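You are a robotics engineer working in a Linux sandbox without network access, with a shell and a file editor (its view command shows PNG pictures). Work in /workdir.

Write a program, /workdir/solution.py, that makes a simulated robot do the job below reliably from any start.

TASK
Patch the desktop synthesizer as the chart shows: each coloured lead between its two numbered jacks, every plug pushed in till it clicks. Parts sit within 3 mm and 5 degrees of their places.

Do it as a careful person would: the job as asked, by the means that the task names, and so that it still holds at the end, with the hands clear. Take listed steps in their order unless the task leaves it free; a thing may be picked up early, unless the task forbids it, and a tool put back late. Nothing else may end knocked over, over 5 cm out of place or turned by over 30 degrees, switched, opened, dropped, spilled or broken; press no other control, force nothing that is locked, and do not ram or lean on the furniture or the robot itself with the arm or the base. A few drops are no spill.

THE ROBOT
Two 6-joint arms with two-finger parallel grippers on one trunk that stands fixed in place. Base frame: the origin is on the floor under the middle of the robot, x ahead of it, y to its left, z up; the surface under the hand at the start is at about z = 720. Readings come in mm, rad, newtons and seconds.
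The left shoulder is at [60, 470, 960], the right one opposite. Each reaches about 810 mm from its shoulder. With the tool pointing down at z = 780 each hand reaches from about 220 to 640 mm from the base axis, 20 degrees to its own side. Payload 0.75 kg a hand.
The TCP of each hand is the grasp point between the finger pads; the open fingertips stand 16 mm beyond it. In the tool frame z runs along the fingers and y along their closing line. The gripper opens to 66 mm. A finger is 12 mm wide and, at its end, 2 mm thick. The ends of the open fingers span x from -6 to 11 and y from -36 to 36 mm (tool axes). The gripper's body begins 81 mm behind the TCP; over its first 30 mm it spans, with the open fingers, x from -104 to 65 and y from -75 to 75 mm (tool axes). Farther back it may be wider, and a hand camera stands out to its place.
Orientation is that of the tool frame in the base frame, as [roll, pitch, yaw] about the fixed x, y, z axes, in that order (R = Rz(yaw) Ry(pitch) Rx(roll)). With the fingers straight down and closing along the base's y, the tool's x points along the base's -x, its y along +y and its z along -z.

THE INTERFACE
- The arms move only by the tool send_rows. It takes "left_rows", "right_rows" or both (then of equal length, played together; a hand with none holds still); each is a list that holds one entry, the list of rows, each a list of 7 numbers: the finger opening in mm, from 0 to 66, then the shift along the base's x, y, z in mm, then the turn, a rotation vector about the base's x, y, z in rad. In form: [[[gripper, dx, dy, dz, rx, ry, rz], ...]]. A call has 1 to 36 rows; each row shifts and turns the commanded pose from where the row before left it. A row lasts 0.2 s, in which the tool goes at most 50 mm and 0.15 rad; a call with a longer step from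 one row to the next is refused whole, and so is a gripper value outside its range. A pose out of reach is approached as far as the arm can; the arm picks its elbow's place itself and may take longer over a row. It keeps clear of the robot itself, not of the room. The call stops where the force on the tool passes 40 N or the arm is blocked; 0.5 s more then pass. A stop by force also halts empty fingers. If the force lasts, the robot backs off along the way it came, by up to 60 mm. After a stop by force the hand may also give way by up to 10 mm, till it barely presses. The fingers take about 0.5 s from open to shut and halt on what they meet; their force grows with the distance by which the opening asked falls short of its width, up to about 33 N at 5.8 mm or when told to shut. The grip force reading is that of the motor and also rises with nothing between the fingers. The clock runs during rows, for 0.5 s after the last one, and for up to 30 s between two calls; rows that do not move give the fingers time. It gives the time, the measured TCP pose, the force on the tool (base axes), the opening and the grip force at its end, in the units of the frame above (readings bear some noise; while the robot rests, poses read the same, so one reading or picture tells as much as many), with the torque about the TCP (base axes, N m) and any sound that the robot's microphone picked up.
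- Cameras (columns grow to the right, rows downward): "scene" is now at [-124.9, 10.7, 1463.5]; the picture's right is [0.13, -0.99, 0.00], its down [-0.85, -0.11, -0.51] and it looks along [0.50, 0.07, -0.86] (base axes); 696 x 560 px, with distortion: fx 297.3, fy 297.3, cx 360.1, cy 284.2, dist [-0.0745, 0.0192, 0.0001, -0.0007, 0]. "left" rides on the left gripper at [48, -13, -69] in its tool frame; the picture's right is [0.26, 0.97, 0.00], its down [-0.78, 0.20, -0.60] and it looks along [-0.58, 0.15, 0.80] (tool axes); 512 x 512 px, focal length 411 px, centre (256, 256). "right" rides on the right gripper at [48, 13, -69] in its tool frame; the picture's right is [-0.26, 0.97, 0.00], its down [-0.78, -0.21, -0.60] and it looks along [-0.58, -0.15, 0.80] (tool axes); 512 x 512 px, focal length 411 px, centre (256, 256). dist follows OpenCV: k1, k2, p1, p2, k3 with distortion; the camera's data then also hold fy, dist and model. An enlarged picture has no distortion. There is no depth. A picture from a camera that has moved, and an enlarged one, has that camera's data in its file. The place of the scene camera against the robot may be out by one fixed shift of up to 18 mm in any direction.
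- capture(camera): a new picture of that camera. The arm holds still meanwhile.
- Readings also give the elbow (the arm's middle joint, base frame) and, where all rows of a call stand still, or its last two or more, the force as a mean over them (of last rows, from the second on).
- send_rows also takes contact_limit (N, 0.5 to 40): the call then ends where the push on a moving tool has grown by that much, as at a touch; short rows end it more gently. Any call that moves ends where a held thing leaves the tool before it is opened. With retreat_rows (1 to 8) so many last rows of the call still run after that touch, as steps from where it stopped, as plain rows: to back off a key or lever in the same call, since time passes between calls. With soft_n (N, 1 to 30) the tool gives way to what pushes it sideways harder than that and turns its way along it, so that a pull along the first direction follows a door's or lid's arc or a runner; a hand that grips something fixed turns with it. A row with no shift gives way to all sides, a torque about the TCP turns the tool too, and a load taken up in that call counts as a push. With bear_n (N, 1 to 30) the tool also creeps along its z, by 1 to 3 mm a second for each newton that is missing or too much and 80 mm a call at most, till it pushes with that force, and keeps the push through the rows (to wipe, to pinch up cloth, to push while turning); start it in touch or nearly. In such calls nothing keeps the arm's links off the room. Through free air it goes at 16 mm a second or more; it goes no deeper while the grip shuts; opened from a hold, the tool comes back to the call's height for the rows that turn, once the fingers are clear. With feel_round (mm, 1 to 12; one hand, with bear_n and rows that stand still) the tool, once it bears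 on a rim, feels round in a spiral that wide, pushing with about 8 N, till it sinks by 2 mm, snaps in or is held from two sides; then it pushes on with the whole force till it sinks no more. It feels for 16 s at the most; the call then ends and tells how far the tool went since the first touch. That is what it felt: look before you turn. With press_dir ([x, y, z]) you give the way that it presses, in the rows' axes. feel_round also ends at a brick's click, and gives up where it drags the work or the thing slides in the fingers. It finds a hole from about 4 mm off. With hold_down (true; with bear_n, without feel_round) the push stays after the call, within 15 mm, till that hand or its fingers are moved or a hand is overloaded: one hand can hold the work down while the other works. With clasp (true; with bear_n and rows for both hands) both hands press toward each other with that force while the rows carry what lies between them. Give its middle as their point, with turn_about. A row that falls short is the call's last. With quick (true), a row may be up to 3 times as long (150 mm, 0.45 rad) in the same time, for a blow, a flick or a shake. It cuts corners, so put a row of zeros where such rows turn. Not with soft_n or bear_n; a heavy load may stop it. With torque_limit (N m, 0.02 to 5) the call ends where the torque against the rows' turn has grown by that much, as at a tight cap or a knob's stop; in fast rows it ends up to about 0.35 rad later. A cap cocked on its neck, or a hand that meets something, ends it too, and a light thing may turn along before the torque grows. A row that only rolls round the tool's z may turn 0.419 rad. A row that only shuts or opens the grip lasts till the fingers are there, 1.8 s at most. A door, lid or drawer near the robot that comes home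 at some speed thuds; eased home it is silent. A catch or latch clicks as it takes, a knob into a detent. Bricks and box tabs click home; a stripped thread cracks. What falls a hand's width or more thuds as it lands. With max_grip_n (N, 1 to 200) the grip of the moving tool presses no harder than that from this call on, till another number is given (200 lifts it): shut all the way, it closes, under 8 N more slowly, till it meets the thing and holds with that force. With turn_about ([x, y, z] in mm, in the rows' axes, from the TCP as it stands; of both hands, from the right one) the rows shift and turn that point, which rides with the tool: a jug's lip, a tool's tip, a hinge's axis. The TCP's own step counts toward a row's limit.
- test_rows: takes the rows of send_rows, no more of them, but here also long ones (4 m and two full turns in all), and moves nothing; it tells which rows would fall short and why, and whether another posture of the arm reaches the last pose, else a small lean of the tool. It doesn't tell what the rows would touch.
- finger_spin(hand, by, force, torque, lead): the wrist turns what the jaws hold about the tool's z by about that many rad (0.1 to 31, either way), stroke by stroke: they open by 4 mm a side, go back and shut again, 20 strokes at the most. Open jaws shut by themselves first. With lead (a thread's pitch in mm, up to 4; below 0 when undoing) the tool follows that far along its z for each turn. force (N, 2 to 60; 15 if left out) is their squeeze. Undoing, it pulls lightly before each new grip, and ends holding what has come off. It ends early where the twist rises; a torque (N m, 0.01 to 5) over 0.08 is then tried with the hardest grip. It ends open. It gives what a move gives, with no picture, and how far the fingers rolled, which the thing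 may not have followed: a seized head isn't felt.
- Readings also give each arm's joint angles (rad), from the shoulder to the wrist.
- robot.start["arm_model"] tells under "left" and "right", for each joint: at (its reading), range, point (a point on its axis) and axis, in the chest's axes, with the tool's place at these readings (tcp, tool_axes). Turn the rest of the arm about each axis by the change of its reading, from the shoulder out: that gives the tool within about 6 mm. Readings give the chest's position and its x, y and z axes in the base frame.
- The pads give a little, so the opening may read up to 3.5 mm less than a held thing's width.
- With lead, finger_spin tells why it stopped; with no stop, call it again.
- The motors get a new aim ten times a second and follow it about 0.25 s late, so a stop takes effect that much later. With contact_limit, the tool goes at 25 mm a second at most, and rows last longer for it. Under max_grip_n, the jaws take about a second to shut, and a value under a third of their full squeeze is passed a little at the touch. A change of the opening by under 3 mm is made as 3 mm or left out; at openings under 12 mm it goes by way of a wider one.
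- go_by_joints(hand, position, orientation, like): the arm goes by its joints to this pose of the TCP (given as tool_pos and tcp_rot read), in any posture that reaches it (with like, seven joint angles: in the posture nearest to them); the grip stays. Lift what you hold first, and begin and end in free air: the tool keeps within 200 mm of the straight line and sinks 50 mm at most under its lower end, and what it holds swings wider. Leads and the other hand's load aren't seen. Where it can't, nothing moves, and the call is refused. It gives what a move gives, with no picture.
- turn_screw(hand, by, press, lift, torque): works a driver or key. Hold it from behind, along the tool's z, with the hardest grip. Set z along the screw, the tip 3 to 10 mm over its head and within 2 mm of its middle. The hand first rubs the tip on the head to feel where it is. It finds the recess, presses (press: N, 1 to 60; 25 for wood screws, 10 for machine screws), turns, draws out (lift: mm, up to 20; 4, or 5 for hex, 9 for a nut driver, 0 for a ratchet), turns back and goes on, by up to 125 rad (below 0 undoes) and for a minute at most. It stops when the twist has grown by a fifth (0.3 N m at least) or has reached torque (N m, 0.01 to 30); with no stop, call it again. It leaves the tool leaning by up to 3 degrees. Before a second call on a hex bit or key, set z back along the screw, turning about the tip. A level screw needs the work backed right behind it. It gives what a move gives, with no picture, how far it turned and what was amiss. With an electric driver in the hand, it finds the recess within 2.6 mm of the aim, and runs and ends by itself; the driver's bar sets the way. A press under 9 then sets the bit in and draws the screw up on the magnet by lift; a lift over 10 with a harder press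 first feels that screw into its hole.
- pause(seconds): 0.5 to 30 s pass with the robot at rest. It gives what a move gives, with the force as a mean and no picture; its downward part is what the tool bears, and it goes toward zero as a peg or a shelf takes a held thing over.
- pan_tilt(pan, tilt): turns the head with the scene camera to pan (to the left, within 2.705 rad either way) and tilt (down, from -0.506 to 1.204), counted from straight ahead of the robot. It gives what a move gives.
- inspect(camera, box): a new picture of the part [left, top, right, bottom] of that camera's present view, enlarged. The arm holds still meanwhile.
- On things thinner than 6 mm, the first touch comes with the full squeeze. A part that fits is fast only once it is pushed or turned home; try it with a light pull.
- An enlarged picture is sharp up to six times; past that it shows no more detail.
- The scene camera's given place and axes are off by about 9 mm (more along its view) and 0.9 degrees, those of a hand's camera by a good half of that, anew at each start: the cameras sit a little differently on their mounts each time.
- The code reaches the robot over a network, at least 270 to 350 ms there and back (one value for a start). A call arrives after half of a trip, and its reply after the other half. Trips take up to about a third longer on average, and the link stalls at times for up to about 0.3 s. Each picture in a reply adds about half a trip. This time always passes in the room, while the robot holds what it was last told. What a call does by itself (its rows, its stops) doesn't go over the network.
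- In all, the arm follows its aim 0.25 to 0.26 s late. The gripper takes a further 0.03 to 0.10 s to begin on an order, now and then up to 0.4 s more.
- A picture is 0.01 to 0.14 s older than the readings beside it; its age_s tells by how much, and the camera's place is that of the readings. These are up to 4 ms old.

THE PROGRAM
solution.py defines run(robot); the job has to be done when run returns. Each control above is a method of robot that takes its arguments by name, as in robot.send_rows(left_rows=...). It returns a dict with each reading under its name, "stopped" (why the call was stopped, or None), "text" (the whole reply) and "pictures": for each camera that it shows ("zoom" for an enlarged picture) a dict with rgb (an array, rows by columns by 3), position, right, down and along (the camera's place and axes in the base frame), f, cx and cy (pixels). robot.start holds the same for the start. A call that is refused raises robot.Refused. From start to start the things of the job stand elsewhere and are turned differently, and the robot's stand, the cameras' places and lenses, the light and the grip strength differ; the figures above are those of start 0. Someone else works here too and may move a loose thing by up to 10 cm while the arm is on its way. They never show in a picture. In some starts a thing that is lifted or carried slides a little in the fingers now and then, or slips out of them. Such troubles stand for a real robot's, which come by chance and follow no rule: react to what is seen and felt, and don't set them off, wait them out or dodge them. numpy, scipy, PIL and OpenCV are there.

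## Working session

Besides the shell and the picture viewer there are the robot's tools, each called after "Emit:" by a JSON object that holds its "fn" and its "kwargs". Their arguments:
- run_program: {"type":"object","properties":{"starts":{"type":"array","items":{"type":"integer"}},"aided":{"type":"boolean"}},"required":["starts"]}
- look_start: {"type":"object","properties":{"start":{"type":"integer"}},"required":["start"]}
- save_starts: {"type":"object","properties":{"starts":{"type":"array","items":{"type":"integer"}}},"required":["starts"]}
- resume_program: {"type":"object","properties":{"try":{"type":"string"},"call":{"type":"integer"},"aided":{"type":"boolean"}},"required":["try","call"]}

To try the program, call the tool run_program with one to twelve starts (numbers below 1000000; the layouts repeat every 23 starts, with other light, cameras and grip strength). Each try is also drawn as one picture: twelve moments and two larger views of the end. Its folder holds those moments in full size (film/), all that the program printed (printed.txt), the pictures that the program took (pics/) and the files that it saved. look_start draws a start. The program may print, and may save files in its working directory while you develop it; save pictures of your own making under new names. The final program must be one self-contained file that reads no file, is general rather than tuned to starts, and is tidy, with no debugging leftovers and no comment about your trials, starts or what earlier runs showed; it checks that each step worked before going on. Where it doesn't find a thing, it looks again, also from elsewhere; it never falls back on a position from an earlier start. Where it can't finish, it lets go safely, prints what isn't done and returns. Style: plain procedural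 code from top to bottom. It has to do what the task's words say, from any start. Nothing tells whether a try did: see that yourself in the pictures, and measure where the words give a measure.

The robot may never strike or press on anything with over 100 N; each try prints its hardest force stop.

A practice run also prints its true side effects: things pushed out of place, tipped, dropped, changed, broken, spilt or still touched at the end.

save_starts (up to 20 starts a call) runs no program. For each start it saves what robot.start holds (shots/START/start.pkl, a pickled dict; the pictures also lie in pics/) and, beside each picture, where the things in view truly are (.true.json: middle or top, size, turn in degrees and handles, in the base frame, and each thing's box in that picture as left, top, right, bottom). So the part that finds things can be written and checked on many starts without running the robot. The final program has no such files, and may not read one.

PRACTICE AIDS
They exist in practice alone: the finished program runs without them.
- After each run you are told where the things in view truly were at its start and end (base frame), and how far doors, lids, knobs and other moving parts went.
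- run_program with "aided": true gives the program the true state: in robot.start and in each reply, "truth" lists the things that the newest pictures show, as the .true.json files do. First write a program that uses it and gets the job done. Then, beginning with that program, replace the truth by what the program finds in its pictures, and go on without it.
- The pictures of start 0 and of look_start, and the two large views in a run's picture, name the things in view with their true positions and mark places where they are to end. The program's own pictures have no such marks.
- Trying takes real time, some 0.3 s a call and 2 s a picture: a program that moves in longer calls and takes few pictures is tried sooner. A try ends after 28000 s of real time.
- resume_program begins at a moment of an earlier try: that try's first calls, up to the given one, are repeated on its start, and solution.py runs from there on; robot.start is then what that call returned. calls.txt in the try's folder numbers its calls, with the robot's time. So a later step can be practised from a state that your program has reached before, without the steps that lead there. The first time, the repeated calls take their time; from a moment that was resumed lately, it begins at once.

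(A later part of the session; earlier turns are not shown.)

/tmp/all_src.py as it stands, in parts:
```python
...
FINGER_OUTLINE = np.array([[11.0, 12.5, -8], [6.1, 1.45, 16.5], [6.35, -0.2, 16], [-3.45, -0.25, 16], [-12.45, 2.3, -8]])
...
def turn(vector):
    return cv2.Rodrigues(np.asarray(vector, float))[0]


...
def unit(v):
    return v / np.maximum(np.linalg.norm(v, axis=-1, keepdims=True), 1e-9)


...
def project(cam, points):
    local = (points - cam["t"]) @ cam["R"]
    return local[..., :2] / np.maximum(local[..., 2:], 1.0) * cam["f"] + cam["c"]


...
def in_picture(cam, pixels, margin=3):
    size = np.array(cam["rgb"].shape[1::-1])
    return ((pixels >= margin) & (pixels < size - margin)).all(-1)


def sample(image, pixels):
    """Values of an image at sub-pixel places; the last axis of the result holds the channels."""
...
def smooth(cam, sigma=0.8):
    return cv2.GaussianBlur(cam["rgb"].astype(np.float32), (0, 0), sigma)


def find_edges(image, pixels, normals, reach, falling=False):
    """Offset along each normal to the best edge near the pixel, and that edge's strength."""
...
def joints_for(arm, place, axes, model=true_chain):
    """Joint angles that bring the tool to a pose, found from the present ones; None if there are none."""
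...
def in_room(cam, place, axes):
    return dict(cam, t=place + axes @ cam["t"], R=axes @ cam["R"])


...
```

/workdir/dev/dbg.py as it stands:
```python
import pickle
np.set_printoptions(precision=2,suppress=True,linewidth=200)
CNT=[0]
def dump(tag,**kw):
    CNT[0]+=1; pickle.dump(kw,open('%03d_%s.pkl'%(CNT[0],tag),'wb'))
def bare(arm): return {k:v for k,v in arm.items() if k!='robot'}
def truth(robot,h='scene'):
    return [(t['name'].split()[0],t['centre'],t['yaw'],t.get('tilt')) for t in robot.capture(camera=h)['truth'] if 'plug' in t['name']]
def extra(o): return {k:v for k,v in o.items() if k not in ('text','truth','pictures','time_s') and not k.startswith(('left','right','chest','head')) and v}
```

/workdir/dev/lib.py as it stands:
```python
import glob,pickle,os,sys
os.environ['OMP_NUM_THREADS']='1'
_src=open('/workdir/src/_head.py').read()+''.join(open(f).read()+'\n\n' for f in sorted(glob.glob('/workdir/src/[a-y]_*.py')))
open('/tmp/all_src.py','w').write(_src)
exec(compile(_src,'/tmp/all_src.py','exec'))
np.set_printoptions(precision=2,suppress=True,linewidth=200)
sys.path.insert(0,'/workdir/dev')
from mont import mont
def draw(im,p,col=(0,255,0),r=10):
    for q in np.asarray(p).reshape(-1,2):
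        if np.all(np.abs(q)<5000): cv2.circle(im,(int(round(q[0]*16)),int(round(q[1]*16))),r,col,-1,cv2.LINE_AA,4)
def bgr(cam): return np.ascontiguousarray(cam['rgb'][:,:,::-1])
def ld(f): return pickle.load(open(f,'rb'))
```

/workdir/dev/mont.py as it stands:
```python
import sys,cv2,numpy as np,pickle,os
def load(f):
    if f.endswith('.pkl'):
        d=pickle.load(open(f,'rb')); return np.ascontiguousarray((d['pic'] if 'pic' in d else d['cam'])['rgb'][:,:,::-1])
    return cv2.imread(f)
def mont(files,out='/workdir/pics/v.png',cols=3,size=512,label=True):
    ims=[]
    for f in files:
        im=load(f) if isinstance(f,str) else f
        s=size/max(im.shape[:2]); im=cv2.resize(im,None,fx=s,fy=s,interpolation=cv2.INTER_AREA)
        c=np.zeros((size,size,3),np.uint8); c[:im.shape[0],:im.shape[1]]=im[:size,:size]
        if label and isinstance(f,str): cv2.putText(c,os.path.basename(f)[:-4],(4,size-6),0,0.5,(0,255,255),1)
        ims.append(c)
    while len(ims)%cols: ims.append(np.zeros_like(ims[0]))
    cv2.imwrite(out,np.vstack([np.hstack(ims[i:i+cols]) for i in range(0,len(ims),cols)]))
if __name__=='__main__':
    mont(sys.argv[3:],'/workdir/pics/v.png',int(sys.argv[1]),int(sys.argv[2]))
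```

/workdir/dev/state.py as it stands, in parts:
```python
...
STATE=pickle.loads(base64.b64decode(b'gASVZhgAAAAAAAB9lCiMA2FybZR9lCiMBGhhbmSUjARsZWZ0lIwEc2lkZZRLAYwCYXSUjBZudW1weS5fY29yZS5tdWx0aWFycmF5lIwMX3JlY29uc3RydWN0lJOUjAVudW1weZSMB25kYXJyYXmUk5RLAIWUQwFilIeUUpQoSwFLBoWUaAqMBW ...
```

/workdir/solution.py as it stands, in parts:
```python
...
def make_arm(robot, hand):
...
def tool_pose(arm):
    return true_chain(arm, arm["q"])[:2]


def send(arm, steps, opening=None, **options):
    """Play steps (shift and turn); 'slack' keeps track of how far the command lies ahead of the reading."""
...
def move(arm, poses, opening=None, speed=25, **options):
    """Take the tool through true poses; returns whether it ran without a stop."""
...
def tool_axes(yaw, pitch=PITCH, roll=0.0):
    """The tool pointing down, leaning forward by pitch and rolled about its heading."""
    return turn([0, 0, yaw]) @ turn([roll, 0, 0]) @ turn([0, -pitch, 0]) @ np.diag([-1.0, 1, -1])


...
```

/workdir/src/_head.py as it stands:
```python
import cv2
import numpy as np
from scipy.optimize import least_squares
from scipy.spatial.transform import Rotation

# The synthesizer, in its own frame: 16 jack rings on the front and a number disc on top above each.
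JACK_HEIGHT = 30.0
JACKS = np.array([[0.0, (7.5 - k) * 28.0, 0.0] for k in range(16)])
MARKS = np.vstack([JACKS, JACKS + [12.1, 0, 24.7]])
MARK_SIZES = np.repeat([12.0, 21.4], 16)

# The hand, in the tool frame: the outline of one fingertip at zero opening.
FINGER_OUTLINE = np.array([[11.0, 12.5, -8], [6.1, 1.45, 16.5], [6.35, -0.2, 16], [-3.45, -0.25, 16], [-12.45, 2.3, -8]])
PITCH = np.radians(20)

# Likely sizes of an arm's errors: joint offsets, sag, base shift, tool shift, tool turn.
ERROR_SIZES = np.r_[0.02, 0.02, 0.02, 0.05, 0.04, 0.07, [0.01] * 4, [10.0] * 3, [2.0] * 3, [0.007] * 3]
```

```bash
cd /workdir && cat > dev/t2.py <<'EOF'
def run(robot):
    d=STATE
    arm=dict(d['arm'],robot=robot); tip=d['tip']; J=d['J']; log=[]
    def at():
        p,Rt=tool_pose(arm); return p+Rt@tip-J
    Z=[np.zeros(6)]
    def T(v,n): return [np.r_[np.array(v)/n,0,0,0]]*n
    def approach(goal):
        out=[]
        for i in range(5):
            m=goal-at()
            if i and np.abs(m[1:]).max()<0.4 and abs(m[0])<1.5: break
            send(arm,T([-10,0,0],1)+T([-12,0,18],2)+T([12,0,-18]+m,3)+T([10,0,0],3)); out.append(round(float(np.abs(goal-at())[1:].max()),2))
        return out
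    for dy,dz in [(0,0),(1.5,0),(-1.5,0),(0,1.5),(0,-1.5),(2.2,0),(-2.2,0),(0,2.2),(0,-2.2),(3,0),(0,3),(0,-3),(-3,0)]:
        a=approach(np.array([-5,dy,dz])); s=at()
        o=send(arm,T([10,0,0],5)); e=at(); f=arm['force']; e2=None
        o=send(arm,Z*5,bear_n=5,press_dir=[1,0,0]); e1=at()
        if e1[0]<3:
            o=send(arm,Z*5,bear_n=8,press_dir=[1,0,0],feel_round=4); e2=at()
        print((dy,dz),a,s,'push',e,f,'bear',e1,'feel',e2,extra(o),truth(robot,'left')[2][1:])
        if o.get('heard'): break
        send(arm,T([-12-at()[0],0,0],3))
EOF
cat src/_head.py src/[a-c]_*.py dev/dbg.py dev/state.py dev/t2.py > solution.py
```

```text
(no output)
```

Emit:
{"fn": "resume_program", "kwargs": {"try": "012_start0", "call": 61, "aided": true}}

```text
start 0: the program ran to its end; ended at 472 s after 130 calls; force stops 60, the hardest at 57 N; side effects: sy case was pushed out of place; sy case is still touched; picture: runs/016_start0/film.png
truly, at the start (base frame, mm): yellow synth plug middle [354.0, 422.0, 754.0], turned -90.0 degrees; yellow synth plug middle [354.0, 358.0, 754.0], turned -90.0 degrees; red synth plug middle [354.0, 182.0, 754.0], turned -90.0 degrees; red synth plug middle [354.0, 118.0, 754.0], turned -90.0 degrees; blue synth plug middle [354.0, 302.0, 754.0], turned -90.0 degrees; blue synth plug middle [354.0, 238.0, 754.0], turned -90.0 degrees; green synth plug middle [354.0, -58.0, 754.0], turned -90.0 degrees; green synth plug middle [354.0, -122.0, 754.0], turned -90.0 degrees; orange synth plug middle [354.0, 62.0, 754.0], turned -90.0 degrees; orange synth plug middle [354.0, -2.0, 754.0], turned -90.0 degrees; purple synth plug middle [354.0, -298.0, 754.0], turned -90.0 degrees; purple synth plug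 middle [354.0, -362.0, 754.0], turned -90.0 degrees; white synth plug middle [354.0, -178.0, 754.0], turned -90.0 degrees; white synth plug middle [354.0, -242.0, 754.0], turned -90.0 degrees; green synth lead middle [270.0, -90.0, 751.0]; white synth lead middle [270.0, -210.0, 751.0]
truly, at the end (base frame, mm): yellow synth plug middle [354.0, 422.0, 754.0], turned -90.0 degrees; yellow synth plug middle [354.0, 358.0, 754.0], turned -90.0 degrees; red synth plug middle [282.0, 170.0, 777.0], turned -76.0 degrees; red synth plug middle [295.0, 102.0, 754.0], turned -83.0 degrees; blue synth plug middle [354.0, 301.0, 754.0], turned -92.0 degrees; blue synth plug middle [278.0, 197.0, 754.0], turned -135.0 degrees; green synth plug middle [347.0, -60.0, 754.0], turned -95.0 degrees; green synth plug middle [354.0, -122.0, 754.0], turned -90.0 degrees; orange synth plug middle [311.0, 58.0, 754.0], turned -101.0 degrees; orange synth plug middle [329.0, -4.0, 754.0], turned -95.0 degrees; purple synth plug middle [354.0, -298.0, 754.0], turned -90.0 degrees; purple synth plug middle [354.0, -362.0, 754.0], turned -90.0 degrees; white synth plug middle [354.0, -178.0, 754.0], turned -90.0 degrees; white synth plug middle [354.0, -242.0, 754.0], turned -90.0 degrees; desktop synthesizer middle [394.0, 43.0, 781.0], turned -73.0 degrees; slate patch board middle [371.0, 30.0, 734.0], turned -90.0 degrees
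limit at 40 N (the readings are from after the stop); the commanded pose is now the measured one', 'the left tool went since the first touch': [3.5, 1.2, 2.8], 'stops so far': '38, the hardest at 57 N', 'stopped in row 5 (left hand)': 'the force on the tool passed its limit at 40 N (the readings are from after the stop); the commanded pose is now the measured one'} ([303.0, 105.0, 754.0], -83.0, 90)
(0, -2.2) [25.23, 21.24, 19.76, 19.68, 19.55] [-32.2   -5.57  17.35] push [-32.41  -5.54  17.44] [-20.1  15.4   4.8] bear [-32.45  -5.51  17.38] feel [59.03  5.51 28.18] {'the left tool went since the first touch': [91.3, 11.6, 10.7], 'stops so far': '43, the hardest at 57 N'} ([303.0, 105.0, 754.0], -83.0, 90)
(3, 0) [27.31, 20.19, 17.24, 17.09, 16.97] [-33.84  -7.27  16.97] push [-33.88  -7.3   17.21] [-21.6  15.    2.8] bear [-33.88  -7.32  17.18] feel [-34.41  -7.21  17.11] {'stopped': 'stopped in row 5 (left hand): the force on the tool passed its limit at 40 N (the readings are from after the stop); the commanded pose is now the measured one', 'the left tool went since the first touch': [0.3, 0.0, 0.1], 'stops so far': '49, the hardest at 57 N', 'stopped in row 5 (left hand)': 'the force on the tool passed its limit at 40 N (the readings are from after the stop); the commanded pose is now the measured one'} ([303.0, 105.0, 754.0], -83.0, 90)
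(0, 3) [14.95, 15.57, 15.63, 16.39, 16.38] [-34.84  -7.67  19.38] push [-32.69  -8.85  21.21] [-22.4  17.9   5.1] bear [-32.66  -8.9   21.1 ] feel [-31.55  -9.25  21.68] {'stopped': 'stopped in row 5 (left hand): the force on the tool passed its limit at 40 N (the readings are from after the stop); the commanded pose is now the measured one', 'the left tool went since the first touch': [1.9, -0.6, 0.8], 'stops so far': '56, the hardest at 57 N', 'stopped in row 5 (left hand)': 'the force on the tool passed its limit at 40 N (the readings are from after the stop); the commanded pose is now the measured one'} ([302.0, 105.0, 754.0], -83.0, 90)
(0, -3) [16.71, 17.38, 17.28, 17.31, 17.09] [-12.07  -0.68  14.09] push [-4.39 -5.25 14.19] [-19.5  13.   21.6] bear [ 1.22 -5.97 12.32] feel [57.46 -0.15 -1.42] {'stops so far': '58, the hardest at 57 N'} ([301.0, 104.0, 754.0], -83.0, 90)
(-3, 0) [11.31, 14.38, 14.76, 14.37, 14.63] [-18.76  -7.53  14.63] push [-12.43  -8.02  16.22] [-15.   11.4   1.8] bear [ 2.35 -8.18 16.39] feel [54.49 -7.43 14.64] {'stops so far': '60, the hardest at 57 N'} ([295.0, 102.0, 754.0], -83.0, 90)
```

```bash
cd /workdir && cut -c1-420 runs/016_start0/printed.txt
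```

```text
(0, 0) [5.58, 1.32, 0.7, 0.75, 0.72] [-4.97 -0.72  0.38] push [-1.87 -1.1  -1.6 ] [-14.7  12.5   6.8] bear [-1.89 -1.2  -1.75] feel [ 7.83  0.85 -0.15] {'the left tool went since the first touch': [10.3, 3.4, 2.4]} ([405.0, 185.0, 779.0], -93.0, 87)
(1.5, 0) [1.66, 3.31, 4.54, 6.83, 8.06] [-51.25  -6.56   1.  ] push [-50.62  -6.64  -1.5 ] [-23.9  14.7  10.9] bear [-50.57  -6.64  -1.71] feel [-34.65  -0.17  -0.31] {'stopped': 'stopped in row 5 (left hand): it sank and bears again, or is held from two sides; the commanded pose is now the measured one', 'the left tool went since the first touch': [16.6, 6.8, 2.0], 'stops so far': '4, the hardest at 40 N', 'stopped 
(-1.5, 0) [4.34, 3.62, 4.69, 3.95, 6.05] [-78.65  -7.55  -1.15] push [-78.4   -7.53  -1.93] [-21.1  14.7  10.5] bear [-78.41  -7.51  -2.23] feel [-63.97  -0.47  -1.67] {'stopped': 'stopped in row 5 (left hand): it sank and bears again, or is held from two sides; the commanded pose is now the measured one', 'the left tool went since the first touch': [14.9, 7.2, 1.0], 'stops so far': '9, the hardest at 46 N', 'stopped
(0, 1.5) [4.06, 4.3, 4.89, 5.46, 4.69] [-106.63   -4.69    1.79] push [-105.24   -5.02   -0.06] [-17.   13.1   5.4] bear [-105.04   -5.02   -0.16] feel [-99.87  -3.95   4.13] {'stopped': 'stopped in row 5 (left hand): the held thing left the tool; the commanded pose is now the measured one', 'the left tool went since the first touch': [5.9, 0.9, 4.7], 'stops so far': '15, the hardest at 48 N', 'stopped in row 5 (left
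(0, -1.5) [15.15, 23.58, 22.89, 22.74, 22.69] [-38.53  -8.86  21.19] push [-30.42  -8.16  22.48] [-8.5  7.6  0.2] bear [-28.83  -9.74  20.62] feel [-26.16 -11.77  25.36] {'the left tool went since the first touch': [2.7, -1.4, 5.1], 'stops so far': '21, the hardest at 55 N'} ([303.0, 105.0, 754.0], -83.0, 90)
(2.2, 0) [20.2, 20.18, 19.64, 19.75, 19.73] [-29.44  -7.76  19.73] push [-28.86  -7.31  20.4 ] [-15.9  13.4   5. ] bear [-28.85  -7.29  20.33] feel [59.09 10.2  35.87] {'the left tool went since the first touch': [87.6, 17.9, 15.6], 'stops so far': '27, the hardest at 55 N'} ([303.0, 105.0, 754.0], -83.0, 90)
(-2.2, 0) [24.41, 19.51, 19.55, 19.54, 19.21] [-30.17  -6.19  19.21] push [-30.28  -6.3   19.07] [-19.1  14.1   6.2] bear [-30.3   -6.3   19.06] feel [58.15  3.63 34.45] {'the left tool went since the first touch': [88.5, 10.9, 15.3], 'stops so far': '32, the hardest at 57 N'} ([303.0, 105.0, 754.0], -83.0, 90)
(0, 2.2) [28.73, 16.97, 18.1, 20.92, 16.64] [-30.81  -6.37  18.84] push [-30.89  -6.45  18.77] [-19.7  15.3   5.9] bear [-30.99  -6.45  18.71] feel [-28.58  -5.3   21.04] {'stopped': 'stopped in row 5 (left hand): the force on the tool passed its limit at 40 N (the readings are from after the stop); the commanded pose is now the measured one', 'the left tool went since the first touch': [3.5, 1.2, 2.8], 'stops so far
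(0, -2.2) [25.23, 21.24, 19.76, 19.68, 19.55] [-32.2   -5.57  17.35] push [-32.41  -5.54  17.44] [-20.1  15.4   4.8] bear [-32.45  -5.51  17.38] feel [59.03  5.51 28.18] {'the left tool went since the first touch': [91.3, 11.6, 10.7], 'stops so far': '43, the hardest at 57 N'} ([303.0, 105.0, 754.0], -83.0, 90)
(3, 0) [27.31, 20.19, 17.24, 17.09, 16.97] [-33.84  -7.27  16.97] push [-33.88  -7.3   17.21] [-21.6  15.    2.8] bear [-33.88  -7.32  17.18] feel [-34.41  -7.21  17.11] {'stopped': 'stopped in row 5 (left hand): the force on the tool passed its limit at 40 N (the readings are from after the stop); the commanded pose is now the measured one', 'the left tool went since the first touch': [0.3, 0.0, 0.1], 'stops so far'
(0, 3) [14.95, 15.57, 15.63, 16.39, 16.38] [-34.84  -7.67  19.38] push [-32.69  -8.85  21.21] [-22.4  17.9   5.1] bear [-32.66  -8.9   21.1 ] feel [-31.55  -9.25  21.68] {'stopped': 'stopped in row 5 (left hand): the force on the tool passed its limit at 40 N (the readings are from after the stop); the commanded pose is now the measured one', 'the left tool went since the first touch': [1.9, -0.6, 0.8], 'stops so far
(0, -3) [16.71, 17.38, 17.28, 17.31, 17.09] [-12.07  -0.68  14.09] push [-4.39 -5.25 14.19] [-19.5  13.   21.6] bear [ 1.22 -5.97 12.32] feel [57.46 -0.15 -1.42] {'stops so far': '58, the hardest at 57 N'} ([301.0, 104.0, 754.0], -83.0, 90)
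(-3, 0) [11.31, 14.38, 14.76, 14.37, 14.63] [-18.76  -7.53  14.63] push [-12.43  -8.02  16.22] [-15.   11.4   1.8] bear [ 2.35 -8.18 16.39] feel [54.49 -7.43 14.64] {'stops so far': '60, the hardest at 57 N'} ([295.0, 102.0, 754.0], -83.0, 90)
```

```bash
cd /workdir && cat > dev/t3.py <<'EOF'
def run(robot):
    arm=make_arm(robot,'left'); Rr=make_arm(robot,'right')
    move(Rr,[(np.array([330,-380,1000.]),tool_axes(0,0))])
    tip=np.array([-23.4,0,21.2]); rng=np.random.default_rng(1)
    def at():
        p,Rt=tool_pose(arm); return p+Rt@tip
    def T(v,n): return [np.r_[np.array(v)/n,0,0,0]]*n
    res={}
    for J in [(425,240,870),(425,100,870),(425,0,870),(500,200,870),(500,60,870),(475,400,870)]:
        J=np.array(J,float); R=tool_axes(0)
        for name,path,g in [('flat',[(-30,0),(-24,0),(-18,0),(-13,0),(-9,0),(-6,0),(-3.5,0),(-1,0)],0.6),
                          ('diag',[(-30,14),(-24,10),(-18,6.5),(-13,3.7),(-9,1.8),(-6,0.7),(-3.5,0.2),(-1,0)],0.6),
                          ('diag2',[(-30,14),(-24,11),(-18,8),(-13,5.5),(-9,3.7),(-6,2.3),(-3.5,1.1),(-1,0)],0.6),
                          ('steep',[(-22,26),(-18,20),(-14,14),(-10,9),(-7,5.5),(-5,3.2),(-3,1.4),(-1,0)],0.6)]:
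            pts=[J+[x,0,z] for x,z in path]
            move(arm,[(J+[-70,rng.normal()*40,45]-R@tip,R),(pts[0]-R@tip,R)],12)
            errs=[]
            for k,(a,b) in enumerate(zip(pts,pts[1:])):
                e=at()-a; errs.append(e)
                send(arm,T(b-a-e*(g if k>1 else 0.9),2))
            e=at()-pts[-1]; errs.append(e)
            send(arm,T([3,0,0],2)); e2=at()-J
            errs=np.array(errs)
            print(J,name,'y',errs[:,1].round(1),'z',errs[:,2].round(1),'x %.1f'%e[0],'then',e2)
            res.setdefault(name,[]).append(np.r_[e[1:],e2[1:]])
    for k,v in res.items(): print(k,np.sqrt(np.mean(np.square(v),0)),np.mean(v,0))
EOF
cat src/_head.py src/[a-c]_*.py dev/dbg.py dev/t3.py > solution.py
```

```text
(no output)
```

Emit:
{"fn": "run_program", "kwargs": {"starts": [0,3], "aided": true}}

```text
start 0: the program ran to its end; ended at 326 s after 217 calls; force stops 0; side effects: none; picture: runs/017_start0/film.png
truly, at the start (base frame, mm): yellow synth plug middle [354.0, 422.0, 754.0], turned -90.0 degrees; yellow synth plug middle [354.0, 358.0, 754.0], turned -90.0 degrees; red synth plug middle [354.0, 182.0, 754.0], turned -90.0 degrees; red synth plug middle [354.0, 118.0, 754.0], turned -90.0 degrees; blue synth plug middle [354.0, 302.0, 754.0], turned -90.0 degrees; blue synth plug middle [354.0, 238.0, 754.0], turned -90.0 degrees; green synth plug middle [354.0, -58.0, 754.0], turned -90.0 degrees; green synth plug middle [354.0, -122.0, 754.0], turned -90.0 degrees; orange synth plug middle [354.0, 62.0, 754.0], turned -90.0 degrees; orange synth plug middle [354.0, -2.0, 754.0], turned -90.0 degrees; purple synth plug middle [354.0, -298.0, 754.0], turned -90.0 degrees; purple synth plug middle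 [354.0, -362.0, 754.0], turned -90.0 degrees; white synth plug middle [354.0, -178.0, 754.0], turned -90.0 degrees; white synth plug middle [354.0, -242.0, 754.0], turned -90.0 degrees; green synth lead middle [270.0, -90.0, 751.0]; white synth lead middle [270.0, -210.0, 751.0]
truly, at the end (base frame, mm): yellow synth plug middle [354.0, 422.0, 754.0], turned -90.0 degrees; yellow synth plug middle [354.0, 358.0, 754.0], turned -90.0 degrees; red synth plug middle [354.0, 182.0, 754.0], turned -90.0 degrees; red synth plug middle [354.0, 118.0, 754.0], turned -90.0 degrees; blue synth plug middle [354.0, 302.0, 754.0], turned -90.0 degrees; blue synth plug middle [354.0, 238.0, 754.0], turned -90.0 degrees; green synth plug middle [354.0, -58.0, 754.0], turned -90.0 degrees; green synth plug middle [354.0, -122.0, 754.0], turned -90.0 degrees; orange synth plug middle [354.0, 62.0, 754.0], turned -90.0 degrees; orange synth plug middle [354.0, -2.0, 754.0], turned -90.0 degrees; purple synth plug middle [354.0, -298.0, 754.0], turned -90.0 degrees; purple synth plug middle [354.0, -362.0, 754.0], turned -90.0 degrees; white synth plug middle [354.0, -178.0, 754.0], turned -90.0 degrees; white synth plug middle [354.0, -242.0, 754.0], turned -90.0 degrees; blue lead plug middle [470.0, 547.0, 727.0], turned -178.0 degrees; yellow synth lead middle [269.0, 390.0, 751.0]
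.82  0.05 -0.18]
[425.   0. 870.] flat y [ 4.4 -1.3 -0.1  0.4  0.2  0.2  0.3 -1.2] z [-4.1 -0.1 -0.5  0.1 -0.1 -0.1  0.1  0. ] x -0.1 then [ 1.86 -0.64 -0.06]
[425.   0. 870.] diag y [ 5.3 -1.9  0.7  0.6  0.2 -0.8 -0.6 -0.7] z [-3.1 -0.2 -0.8 -0.8 -0.4 -0.3  0.1  0.1] x 0.3 then [ 2.76 -0.51  0.24]
[425.   0. 870.] diag2 y [ 5.3 -2.   0.2 -0.2  0.5  0.1  1.1 -0.7] z [-4.5 -0.1 -0.6  0.2  0.4 -0.1 -1.1 -0.3] x 0.5 then [ 2.96 -1.11  0.14]
[425.   0. 870.] steep y [ 3.2 -1.1  0.8  1.6  1.8 -0.9  0.4  0. ] z [-5.1  0.1 -0.3  0.1 -0.2 -0.  -0.1  0.6] x -0.2 then [ 1.54 -0.7  -0.22]
[500. 200. 870.] flat y [ 0.3  3.3 -1.1 -1.1 -0.3  0.  -0.7 -0.5] z [ 3.  -5.2 -1.4  0.4 -0.2 -0.9  0.8  0.3] x 0.2 then [ 2.5  -0.23 -0.31]
[500. 200. 870.] diag y [ 4.3 -1.2  1.1  0.9 -0.3 -1.2 -0.5 -0.1] z [-3.  -0.2  0.3  0.5 -0.  -0.5  0.  -0.5] x -0.6 then [ 2.8  -0.23 -0.21]
[500. 200. 870.] diag2 y [ 4.1 -1.7  1.3  0.4 -0.4  0.7 -0.8  0.1] z [-2.1  0.7 -0.6 -0.6 -0.7 -0.5 -0.   0.6] x -0.7 then [ 1.35 -0.12 -0.62]
[500. 200. 870.] steep y [ 2.1  1.7  0.4 -0.2 -0.4 -0.2 -0.2  0.4] z [-1.7 -0.6 -0.3 -0.3  0.1  0.3  0.3 -0.3] x -0.3 then [ 2.25 -0.14 -0.42]
[500.  60. 870.] flat y [ 4.6 -1.6 -0.9 -0.3 -0.1  0.   0.8 -0.8] z [-3.5 -1.3 -0.2  0.9  0.9 -0.6 -0.1 -0.3] x -0.2 then [ 2.51 -1.04  1.02]
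[500.  60. 870.] diag y [ 5.9 -2.5 -0.4  0.9  0.1 -1.4 -0.4 -0.6] z [-3.4 -0.4 -0.1 -1.2  0.1  0.1 -0.1  0.1] x 0.1 then [ 2.51 -0.82  0.12]
[500.  60. 870.] diag2 y [ 1.9  0.2  0.8  0.7 -0.5 -0.1 -1.4  0.9] z [-7.4  3.3  0.5 -0.9  0.2  0.  -0.1 -0.1] x 0.1 then [ 1.81 -0.05 -0.88]
[500.  60. 870.] steep y [ 4.2 -2.7 -0.9  0.2  1.3  1.2 -0.3 -0.2] z [-3.8 -0.4  3.7  1.7 -2.2 -2.6 -0.1 -0.1] x 0.0 then [ 1.81 -0.33 -0.58]
[475. 400. 870.] flat y [ 0.8 -0.6 -0.5 -0.   0.1  0.3 -0.2 -0.5] z [-0.9 -0.2  0.9 -0.3  0.6 -0.1 -0.4  0.1] x 0.4 then [ 1.78 -0.32  0.03]
[475. 400. 870.] diag y [ 0.9 -0.1 -0.2 -0.5 -0.3  0.5  0.1 -0.3] z [-0.4  0.9 -1.4 -0.6 -0.4  0.3 -0.3 -0.4] x 0.5 then [ 2.85 -0.68 -0.32]
[475. 400. 870.] diag2 y [ 1.5 -1.6 -0.2  0.1  0.1  0.2 -0.2  0.4] z [ 0.4 -1.3 -0.   0.5 -1.2  0.2  0.4  0.8] x -0.4 then [2.35 0.12 1.38]
[475. 400. 870.] steep y [ 1.8 -0.4 -1.6  0.3 -0.4 -0.3  0.2  0.2] z [-1.5 -0.1 -0.6  0.7  0.5  0.7 -0.4 -0.4] x -0.2 then [ 1.82 -0.16 -0.81]
flat [0.69 0.28 0.64 0.68] [-0.61  0.1  -0.58  0.07]
diag [0.57 0.37 0.94 0.28] [-0.51 -0.09 -0.76  0.05]
diag2 [0.74 0.51 0.76 0.76] [ 0.02  0.   -0.22 -0.15]
steep [0.22 0.32 0.55 0.48] [ 0.09 -0.09 -0.04 -0.43]

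start 3: the program ran to its end; ended at 329 s after 217 calls; force stops 0; side effects: none; picture: runs/017_start3/film.png
truly, at the start (base frame, mm): yellow synth plug middle [404.0, 272.0, 754.0], turned -90.0 degrees; yellow synth plug middle [404.0, 208.0, 754.0], turned -90.0 degrees; red synth plug middle [404.0, 32.0, 754.0], turned -90.0 degrees; red synth plug middle [404.0, -32.0, 754.0], turned -90.0 degrees; blue synth plug middle [404.0, 152.0, 754.0], turned -90.0 degrees; blue synth plug middle [404.0, 88.0, 754.0], turned -90.0 degrees; green synth plug middle [404.0, -208.0, 754.0], turned -90.0 degrees; green synth plug middle [404.0, -272.0, 754.0], turned -90.0 degrees; orange synth plug middle [404.0, -88.0, 754.0], turned -90.0 degrees; orange synth plug middle [404.0, -152.0, 754.0], turned -90.0 degrees; purple synth plug middle [404.0, -448.0, 754.0], turned -90.0 degrees; purple synth plug middle [404.0, -512.0, 754.0], turned -90.0 degrees; white synth plug middle [404.0, -328.0, 754.0], turned -90.0 degrees; white synth plug middle [404.0, -392.0, 754.0], turned -90.0 degrees; blue synth lead middle [319.0, 120.0, 751.0]; red synth lead middle [319.0, 0.0, 751.0]
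truly, at the end (base frame, mm): yellow synth plug middle [404.0, 272.0, 754.0], turned -90.0 degrees; yellow synth plug middle [404.0, 208.0, 754.0], turned -90.0 degrees; red synth plug middle [404.0, 32.0, 754.0], turned -90.0 degrees; red synth plug middle [404.0, -32.0, 754.0], turned -90.0 degrees; blue synth plug middle [404.0, 152.0, 754.0], turned -90.0 degrees; blue synth plug middle [404.0, 88.0, 754.0], turned -90.0 degrees; green synth plug middle [404.0, -208.0, 754.0], turned -90.0 degrees; green synth plug middle [404.0, -272.0, 754.0], turned -90.0 degrees; orange synth plug middle [404.0, -88.0, 754.0], turned -90.0 degrees; orange synth plug middle [404.0, -152.0, 754.0], turned -90.0 degrees; purple synth plug middle [404.0, -448.0, 754.0], turned -90.0 degrees; purple synth plug middle [404.0, -512.0, 754.0], turned -90.0 degrees; white synth plug middle [404.0, -328.0, 754.0], turned -90.0 degrees; white synth plug middle [404.0, -392.0, 754.0], turned -90.0 degrees; blue lead plug middle [520.0, 397.0, 727.0], turned -178.0 degrees; blue lead plug middle [590.0, 397.0, 727.0], turned -1.0 degrees
96 -0.55 -0.06]
[425.   0. 870.] flat y [ 5.4 -1.8 -0.4 -0.1 -0.5 -0.1 -0.5 -0.8] z [ 1.8 -0.3  0.  -0.1 -0.3  0.1 -0.  -0.4] x -0.0 then [ 2.88  0.24 -0.3 ]
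[425.   0. 870.] diag y [ 4.3 -1.4  1.1  0.9 -1.3 -0.3 -0.4  0.4] z [ 1.   0.8  0.5 -1.1 -0.  -0.4 -0.1  0.2] x -0.2 then [ 2.59 -0.36  0.5 ]
[425.   0. 870.] diag2 y [ 5.3 -1.5  0.  -0.1  0.2 -0.5 -0.6  0.1] z [ 1.   0.8 -0.  -0.3  0.  -0.1  0.1 -0.8] x 0.2 then [ 1.96  0.55 -0.76]
[425.   0. 870.] steep y [ 3.8 -1.1  0.5  0.8  0.2 -0.2  0.4  0.4] z [ 1.2  0.1  1.6 -1.3 -0.7 -0.4 -0.3 -0.5] x 0.1 then [ 2.47 -0.76  0.07]
[500. 200. 870.] flat y [ 0.1  2.8 -1.  -0.2 -0.1 -0.2 -0.5 -0.7] z [ 7.6 -3.9  0.1 -0.3 -0.9  0.1 -0.2 -0.2] x -0.0 then [ 2.04 -0.8  -0.02]
[500. 200. 870.] diag y [ 2.8  0.2 -0.7  0.2 -0.6  0.1 -0.  -0.4] z [ 2.8 -0.4  0.2  0.1 -0.4  1.  -0.2 -0.2] x 0.7 then [ 3.14 -1.28 -0.22]
[500. 200. 870.] diag2 y [ 2.8 -0.3 -0.6 -0.2  0.1 -0.2  0.7 -0.7] z [ 3.2 -0.  -1.   0.6 -0.5  0.9 -0.  -0.6] x -0.6 then [ 2.63 -0.84 -0.15]
[500. 200. 870.] steep y [ 2.   0.7 -0.3 -0.  -0.5  0.3  0.3 -0.2] z [ 3.  -0.1 -0.8  0.1  0.2  0.6 -0.2 -0.8] x 0.2 then [ 2.31 -1.44  0.02]
[500.  60. 870.] flat y [ 4.4 -2.3  0.1 -0.6 -0.5  0.   0.2  0.2] z [ 0.6  0.4 -0.5 -0.2  1.  -0.2 -0.4 -0.9] x 0.3 then [ 1.86  0.3  -0.86]
[500.  60. 870.] diag y [ 3.5 -1.5  1.2 -0.  -1.   0.3 -1.3 -0.1] z [ 0.5  0.5 -0.7 -0.4  0.2 -0.   0.2 -0.1] x -0.1 then [2.26 0.03 0.14]
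[500.  60. 870.] diag2 y [ 1.8  0.4  1.8 -0.7 -0.6 -0.5 -0.3 -0.5] z [-3.3  4.2 -0.6 -0.5  0.   0.1  0.4 -0.2] x -0.0 then [ 2.16 -0.2   0.34]
[500.  60. 870.] steep y [ 3.7 -0.2  0.   0.2 -0.  -0.6  0.1  0.5] z [ 0.4  0.4 -0.2 -0.7  0.7  0.2 -0.5 -0.1] x -0.2 then [ 3.14 -0.67  0.48]
[475. 400. 870.] flat y [-0.2 -0.1  0.4 -0.3 -0.6  0.7  0.2  0.5] z [ 4.4 -0.1  0.6 -0.3 -0.3 -0.   0.7 -0.6] x 0.1 then [ 1.81  0.56 -0.38]
[475. 400. 870.] diag y [ 0.4 -0.4  0.6 -0.1 -0.3 -0.2  0.   0.1] z [ 4.4  0.1 -0.5  0.2 -0.4  0.7  0.2 -1.1] x -0.7 then [ 2.5  -0.05 -0.11]
[475. 400. 870.] diag2 y [ 1.3 -1.2 -0.2 -0.2  0.7  0.3 -0.1  0.3] z [ 4.   0.3  0.6 -0.4 -0.8  0.4 -0.1 -0.8] x -0.5 then [ 2.48 -0.51 -0.06]
[475. 400. 870.] steep y [ 1.9 -0.3 -1.2 -0.7 -0.1 -0.2 -0.2 -0.2] z [ 3.2  0.3  0.2  0.1  0.2 -0.2  0.5 -0.4] x 0.2 then [ 2.08 -0.21  0.34]
flat [0.51 0.5  0.49 0.45] [-0.14 -0.42 -0.06 -0.29]
diag [0.4  0.48 0.82 0.38] [ 0.05 -0.19 -0.6   0.04]
diag2 [0.45 0.57 0.72 0.37] [-0.17 -0.49 -0.23 -0.06]
steep [0.33 0.41 0.78 0.34] [ 0.18 -0.3  -0.53  0.04]
```

```bash
cd /workdir && cat > dev/r1.py <<'EOF'
exec(open('/workdir/dev/lib.py').read())
import json
class R_: pass
rb=R_(); rb.start=ld('shots/0/start.pkl')
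print(rb.start['arm_model']['left'])
lay={}
for s in range(26):
    t=json.load(open(glob.glob('shots/%d/**/*scene*.true.json'%s,recursive=True)[0]))
    t=t if isinstance(t,list) else t.get('things',t)
    sy=[x['centre'] for x in t if 'synthesizer' in x['name']]
    pl=[x['centre'] for x in t if 'yellow synth plug' in x['name']]
    lay.setdefault((sy[0][0]-121,sy[0][1]) if sy else str(pl),[]).append(s)
print(lay)
arm=make_arm(rb,'left'); q0=arm['q'].copy()
GR=np.array([2,0,12.])
for x,z in [(254,754),(304,754),(354,754),(354,800),(404,754),(454,754),(412,778),(512,778)]:
  for pit in (20,10):
    row=[]
    for y in range(570,-130,-50):
        R=tool_axes(0,np.radians(pit)); q=joints_for(arm,np.array([x,y,z])-R@GR,R)
        row.append('     --    ' if q is None else '%4.1f/%5.2f '%(q[2],q[4]))
    print(x,z,pit,''.join(row))
EOF
python3 dev/r1.py
```

```text
{'at': [0.67998, 0.01047, 0.0, 1.51617, 0.00209, 1.62996, 0.67684], 'range': [[-3.05433, 3.05433], [-1.81514, 1.22173], [0.0, 0.0], [0.03491, 3.10669], [-3.05433, 3.05433], [-1.8326, 2.19911], [-3.05433, 3.05433]], 'point': [[60.0, 470.0, -48.0], [60.0, 470.0, 0.0], [60.0, 470.0, 0.0], [108.8, 430.6, 299.4], [264.1, 304.9, 308.2], [341.8, 242.1, 312.6], [340.4, 242.9, 207.8]], 'axis': [[0.0, 0.0, -1.0], [0.6288, 0.7776, 0.0], [0.0, 0.0, 0.0], [0.6288, 0.7776, 0.0], [-0.7768, 0.6282, -0.044], [0.6289, 0.7775, -0.0021], [0.0131, -0.0079, 0.9999]], 'slides': [False, False, False, False, False, False, False], 'tcp': [339.3, 243.7, 112.8], 'tool_axes': [[-0.9999, 0.0024, 0.0123], [0.0025, 1.0, 0.0078], [-0.0123, 0.0079, -0.9999]]}
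{'[[354.0, 422.0, 754.0], [354.0, 358.0, 754.0]]': [0, 4, 12], '[[454.0, 422.0, 754.0], [454.0, 358.0, 754.0]]': [1, 8, 24], '[[354.0, 322.0, 754.0], [354.0, 258.0, 754.0]]': [2, 22, 25], '[[404.0, 272.0, 754.0], [404.0, 208.0, 754.0]]': [3], '[[354.0, 272.0, 754.0], [354.0, 208.0, 754.0]]': [5, 10, 21], '[[354.0, 372.0, 754.0], [354.0, 308.0, 754.0]]': [6], '[[354.0, 222.0, 754.0], [354.0, 158.0, 754.0]]': [7, 18], '[[454.0, 322.0, 754.0], [454.0, 258.0, 754.0]]': [9, 11], '[[454.0, 222.0, 754.0], [454.0, 158.0, 754.0]]': [13, 19], '[[404.0, 422.0, 754.0], [404.0, 358.0, 754.0]]': [14], '[[404.0, 372.0, 754.0], [404.0, 308.0, 754.0]]': [15], '[[404.0, 322.0, 754.0], [404.0, 258.0, 754.0]]': [16, 17], '[[454.0, 372.0, 754.0], [454.0, 308.0, 754.0]]': [20], (354.0, 30.0): [23]}
254 754 20  2.8/ 0.23  2.9/-0.23  2.9/-0.24  2.9/ 0.23  2.8/ 0.23  2.7/ 0.27  2.5/ 0.33  2.4/ 0.41  2.2/ 0.50  2.0/ 0.60  1.8/ 0.70  1.6/ 0.82  1.3/ 0.95  0.9/ 1.13 
254 754 10  2.7/ 0.18  2.8/ 0.11  2.8/ 0.07  2.8/ 0.11  2.7/ 0.18  2.6/ 0.26  2.5/ 0.34  2.3/ 0.43  2.1/ 0.53  2.0/ 0.63  1.8/ 0.74  1.5/ 0.86  1.2/ 1.00  0.9/ 1.20 
304 754 20  2.7/ 0.17  2.7/ 0.14  2.8/-0.13  2.7/ 0.14  2.7/ 0.17  2.6/ 0.24  2.4/ 0.31  2.3/ 0.40  2.1/ 0.49  1.9/ 0.59  1.7/ 0.70  1.5/ 0.82  1.2/ 0.97  0.8/ 1.16 
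304 754 10  2.6/ 0.24  2.6/ 0.19  2.6/ 0.17  2.6/ 0.19  2.6/ 0.24  2.5/ 0.30  2.3/ 0.38  2.2/ 0.47  2.0/ 0.56  1.9/ 0.66  1.7/ 0.77  1.4/ 0.90  1.1/ 1.05  0.7/ 1.28 
354 754 20  2.5/ 0.15  2.6/ 0.07  2.6/-0.02  2.6/ 0.07  2.5/ 0.15  2.4/ 0.23  2.3/ 0.31  2.2/ 0.40  2.0/ 0.50  1.8/ 0.60  1.6/ 0.72  1.4/ 0.84  1.1/ 1.00  0.6/ 1.24 
354 754 10  2.4/ 0.31  2.4/ 0.27  2.5/ 0.26  2.4/ 0.27  2.4/ 0.31  2.3/ 0.37  2.2/ 0.44  2.1/ 0.52  1.9/ 0.61  1.7/ 0.71  1.5/ 0.82  1.3/ 0.95  1.0/ 1.12      --    
354 800 20  2.5/ 0.28  2.6/ 0.21  2.6/ 0.19  2.6/ 0.21  2.5/ 0.28  2.4/ 0.35  2.3/ 0.44  2.2/ 0.52  2.0/ 0.61  1.8/ 0.71  1.6/ 0.81  1.4/ 0.93  1.1/ 1.08  0.6/ 1.32 
354 800 10  2.4/ 0.48  2.4/ 0.45  2.4/ 0.44  2.4/ 0.45  2.4/ 0.48  2.3/ 0.53  2.2/ 0.58  2.1/ 0.65  1.9/ 0.73  1.7/ 0.82  1.5/ 0.92  1.3/ 1.04  0.9/ 1.21      --    
404 754 20  2.3/ 0.18  2.4/ 0.11  2.4/ 0.08  2.4/ 0.11  2.3/ 0.18  2.3/ 0.26  2.2/ 0.34  2.0/ 0.43  1.9/ 0.53  1.7/ 0.63  1.5/ 0.75  1.2/ 0.89  0.9/ 1.06      --    
404 754 10  2.2/ 0.40  2.3/ 0.37  2.3/ 0.35  2.3/ 0.37  2.2/ 0.40  2.1/ 0.45  2.0/ 0.51  1.9/ 0.59  1.8/ 0.67  1.6/ 0.77  1.4/ 0.89  1.1/ 1.03  0.7/ 1.24      --    
454 754 20  2.2/ 0.25  2.2/ 0.20  2.2/ 0.18  2.2/ 0.20  2.2/ 0.25  2.1/ 0.31  2.0/ 0.39  1.9/ 0.48  1.7/ 0.58  1.5/ 0.68  1.3/ 0.81  1.0/ 0.96  0.6/ 1.20      --    
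454 754 10  2.0/ 0.49  2.1/ 0.46  2.1/ 0.46  2.1/ 0.47  2.0/ 0.49  1.9/ 0.54  1.8/ 0.60  1.7/ 0.67  1.6/ 0.75  1.4/ 0.86  1.2/ 0.98  0.8/ 1.15      --         --    
412 778 20  2.3/ 0.26  2.4/ 0.20  2.4/ 0.18  2.4/ 0.20  2.3/ 0.26  2.2/ 0.33  2.1/ 0.41  2.0/ 0.49  1.8/ 0.59  1.7/ 0.69  1.5/ 0.80  1.2/ 0.94  0.8/ 1.12      --    
412 778 10  2.2/ 0.49  2.2/ 0.46  2.2/ 0.45  2.2/ 0.46  2.2/ 0.49  2.1/ 0.53  2.0/ 0.59  1.9/ 0.66  1.7/ 0.74  1.5/ 0.84  1.3/ 0.95  1.1/ 1.09  0.6/ 1.32      --    
512 778 20  1.9/ 0.41  2.0/ 0.38  2.0/ 0.37  2.0/ 0.38  1.9/ 0.41  1.9/ 0.47  1.8/ 0.53  1.6/ 0.61  1.5/ 0.71  1.3/ 0.82  1.0/ 0.96  0.7/ 1.16      --         --    
512 778 10  1.8/ 0.67  1.8/ 0.65  1.8/ 0.64  1.8/ 0.65  1.8/ 0.67  1.7/ 0.71  1.6/ 0.77  1.5/ 0.84  1.3/ 0.92  1.1/ 1.03  0.8/ 1.19      --         --         --    
```

```bash
cd /workdir && cat > dev/p2.py <<'EOF'
exec(open('/workdir/dev/lib.py').read())
def lathe(profile,n=24):
    a=np.arange(n)*2*np.pi/n
    return np.array([[s,r*np.cos(t),r*np.sin(t)] for s,r in profile for t in a])
def parts(p):
    be,br1,br2,bb,ch,r,bf,pr,pt,tl,tr=p
    return [lathe([(be,br1),(bb,br2)]),lathe([(bb,r-ch),(bb+ch*0.3,r-ch*0.3),(bb+ch,r),(bf,r)]),lathe([(bf,pr),(pt-tl,pr),(pt,tr)]),lathe([(be-12,2.2),(be,2.2)])]
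def fingers(width):
    F=FINGER_OUTLINE
    pts=np.vstack([F,[[11,0,-8]]]); top=pts[pts[:,2]<0]; base=pts[[1,3,2]]
    pts=np.vstack([pts,base+(top-base)*2.4])
    return [(pts+[0,width/2,0])*[1,s,1] for s in (1,-1)]
def outline(cam,plug,P,hid,step):
    mask=np.zeros(cam['rgb'].shape[:2],np.uint8); rows=[]
    for sh in [project(cam,plug['t']+V@plug['R'].T) for V in P]+hid:
        cv2.fillConvexPoly(mask,cv2.convexHull((sh*16).astype(np.int32)),255,cv2.LINE_8,4)
    for k,V in enumerate(P[:3]):
        p=project(cam,plug['t']+V@plug['R'].T); idx=cv2.convexHull(p.astype(np.float32),clockwise=False,returnPoints=False)[:,0]
        a=p[idx]; d=np.roll(a,-1,0)-a; L=np.linalg.norm(d,axis=1); cum=np.r_[0,np.cumsum(L)]
        s=np.arange(step/2,cum[-1],step); e=np.searchsorted(cum,s)-1; w=(s-cum[e])/L[e]
        n=unit(d[:,::-1]*[1,-1])[e]; px=a[e]+w[:,None]*d[e]
        ok=(sample(mask,px+3*n)[:,0]==0)&(sample(mask,px+7*n)[:,0]==0)&in_picture(cam,px)
        rows.append((k,idx[e][ok],np.roll(idx,-1)[e][ok],w[ok,None],px[ok],n[ok]))
    return rows
cams=[]
for f in ['002_plug','003_plug','004_plug']:
    d=ld('runs/012_start0/%s.pkl'%f); arm=d['arm']; cam=in_room(d['cam'],*tool_pose(arm))
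    cams.append((cam,[project(d['cam'],F) for F in fingers(arm['width'])]))
p=np.array([-23,2.9,4.5,-13,0.8,6,13,1.75,27,1.5,1.0]); plugs=[dict(t=np.array([354,182,754.]),R=np.eye(3)) for c in cams]
for reach in (10,6,3,3):
    obs=[]
    for (cam,hid),pl in zip(cams,plugs):
        im=np.log(smooth(cam,1.0)+15); o=[]
        for k,i,j,w,px,n in outline(cam,pl,parts(p),hid,5):
            if len(px)==0: continue
            off,st=find_edges(im,px,n,reach); g=st>0.04
            o.append((k,i[g],j[g],w[g],(px+off[:,None]*n)[g],n[g]))
        obs.append(o)
    def res(x):
        pp=x[:11].copy(); pp[3]=-pp[6]; P=parts(pp); r=[]
        for v,((cam,hid),o) in enumerate(zip(cams,obs)):
            pl=dict(t=np.array([354,182,754.])+x[11:14]+x[14+3*v:17+3*v],R=turn([0,0,x[-1]]))
            for k,i,j,w,at,n in o:
                X=P[k][i]*(1-w)+P[k][j]*w; r.append(((project(cam,pl['t']+X@pl['R'].T)-at)*n).sum(1)/0.7)
        return np.r_[np.concatenate(r),x[14:23]/0.05,x[13]/0.03]
    x=least_squares(res,np.r_[p,np.zeros(13)],loss='soft_l1').x; p=x[:11]; p[3]=-p[6]
    plugs=[dict(t=np.array([354,182,754.])+x[11:14]+x[14+3*v:17+3*v],R=turn([0,0,x[-1]])) for v in range(3)]
    print(p,x[11:],np.median(np.abs(res(x))))
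ims=[]
for (cam,hid),pl in zip(cams,plugs):
    im=bgr(cam); [draw(im,r[4]) for r in outline(cam,pl,parts(p),hid,5)]; ims.append(im)
for f in ['001_hover','005_low','006_held']:
    d=ld('runs/012_start0/%s.pkl'%f); arm=d['arm']; cam=in_room(d['cam'],*tool_pose(arm)); hid=[project(d['cam'],F) for F in fingers(arm['width'])]
    im=bgr(cam); [draw(im,r[4]) for r in outline(cam,dict(t=np.array([354,182,754.])+x[11:14],R=np.eye(3)),parts(p),hid,5)]
    for h in hid: cv2.polylines(im,[cv2.convexHull(h.astype(np.int32))],True,(255,255,0))
    ims.append(im)
mont(ims,cols=3,size=512)
EOF
python3 dev/p2.py
```

```text
[-23.01   2.76   4.51 -13.07   1.16   5.98  13.07   1.71  26.72   1.87   0.51] [ 0.46  0.22  0.02 -0.78  0.24  0.06  0.05 -0.15 -0.06  0.01 -0.    0.24 -0.  ] 0.34512573937713553
[-23.     2.79   4.52 -13.08   1.06   5.98  13.08   1.73  26.79   1.9    0.42] [ 0.53  0.23  0.02 -0.85  0.23  0.03  0.04 -0.15 -0.03  0.02 -0.    0.2  -0.  ] 0.34766565839714686
[-22.91   2.81   4.5  -13.12   1.16   5.99  13.12   1.75  26.79   1.72   0.43] [ 0.52  0.24  0.02 -0.87  0.21  0.04  0.04 -0.17 -0.04  0.02 -0.    0.18 -0.  ] 0.33283027169438845
[-22.97   2.8    4.51 -13.1    1.07   5.99  13.1    1.77  26.78   1.66   0.44] [ 0.56  0.25  0.03 -0.89  0.2   0.04  0.03 -0.18 -0.03  0.03 -0.    0.14 -0.  ] 0.32819723533053485
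```

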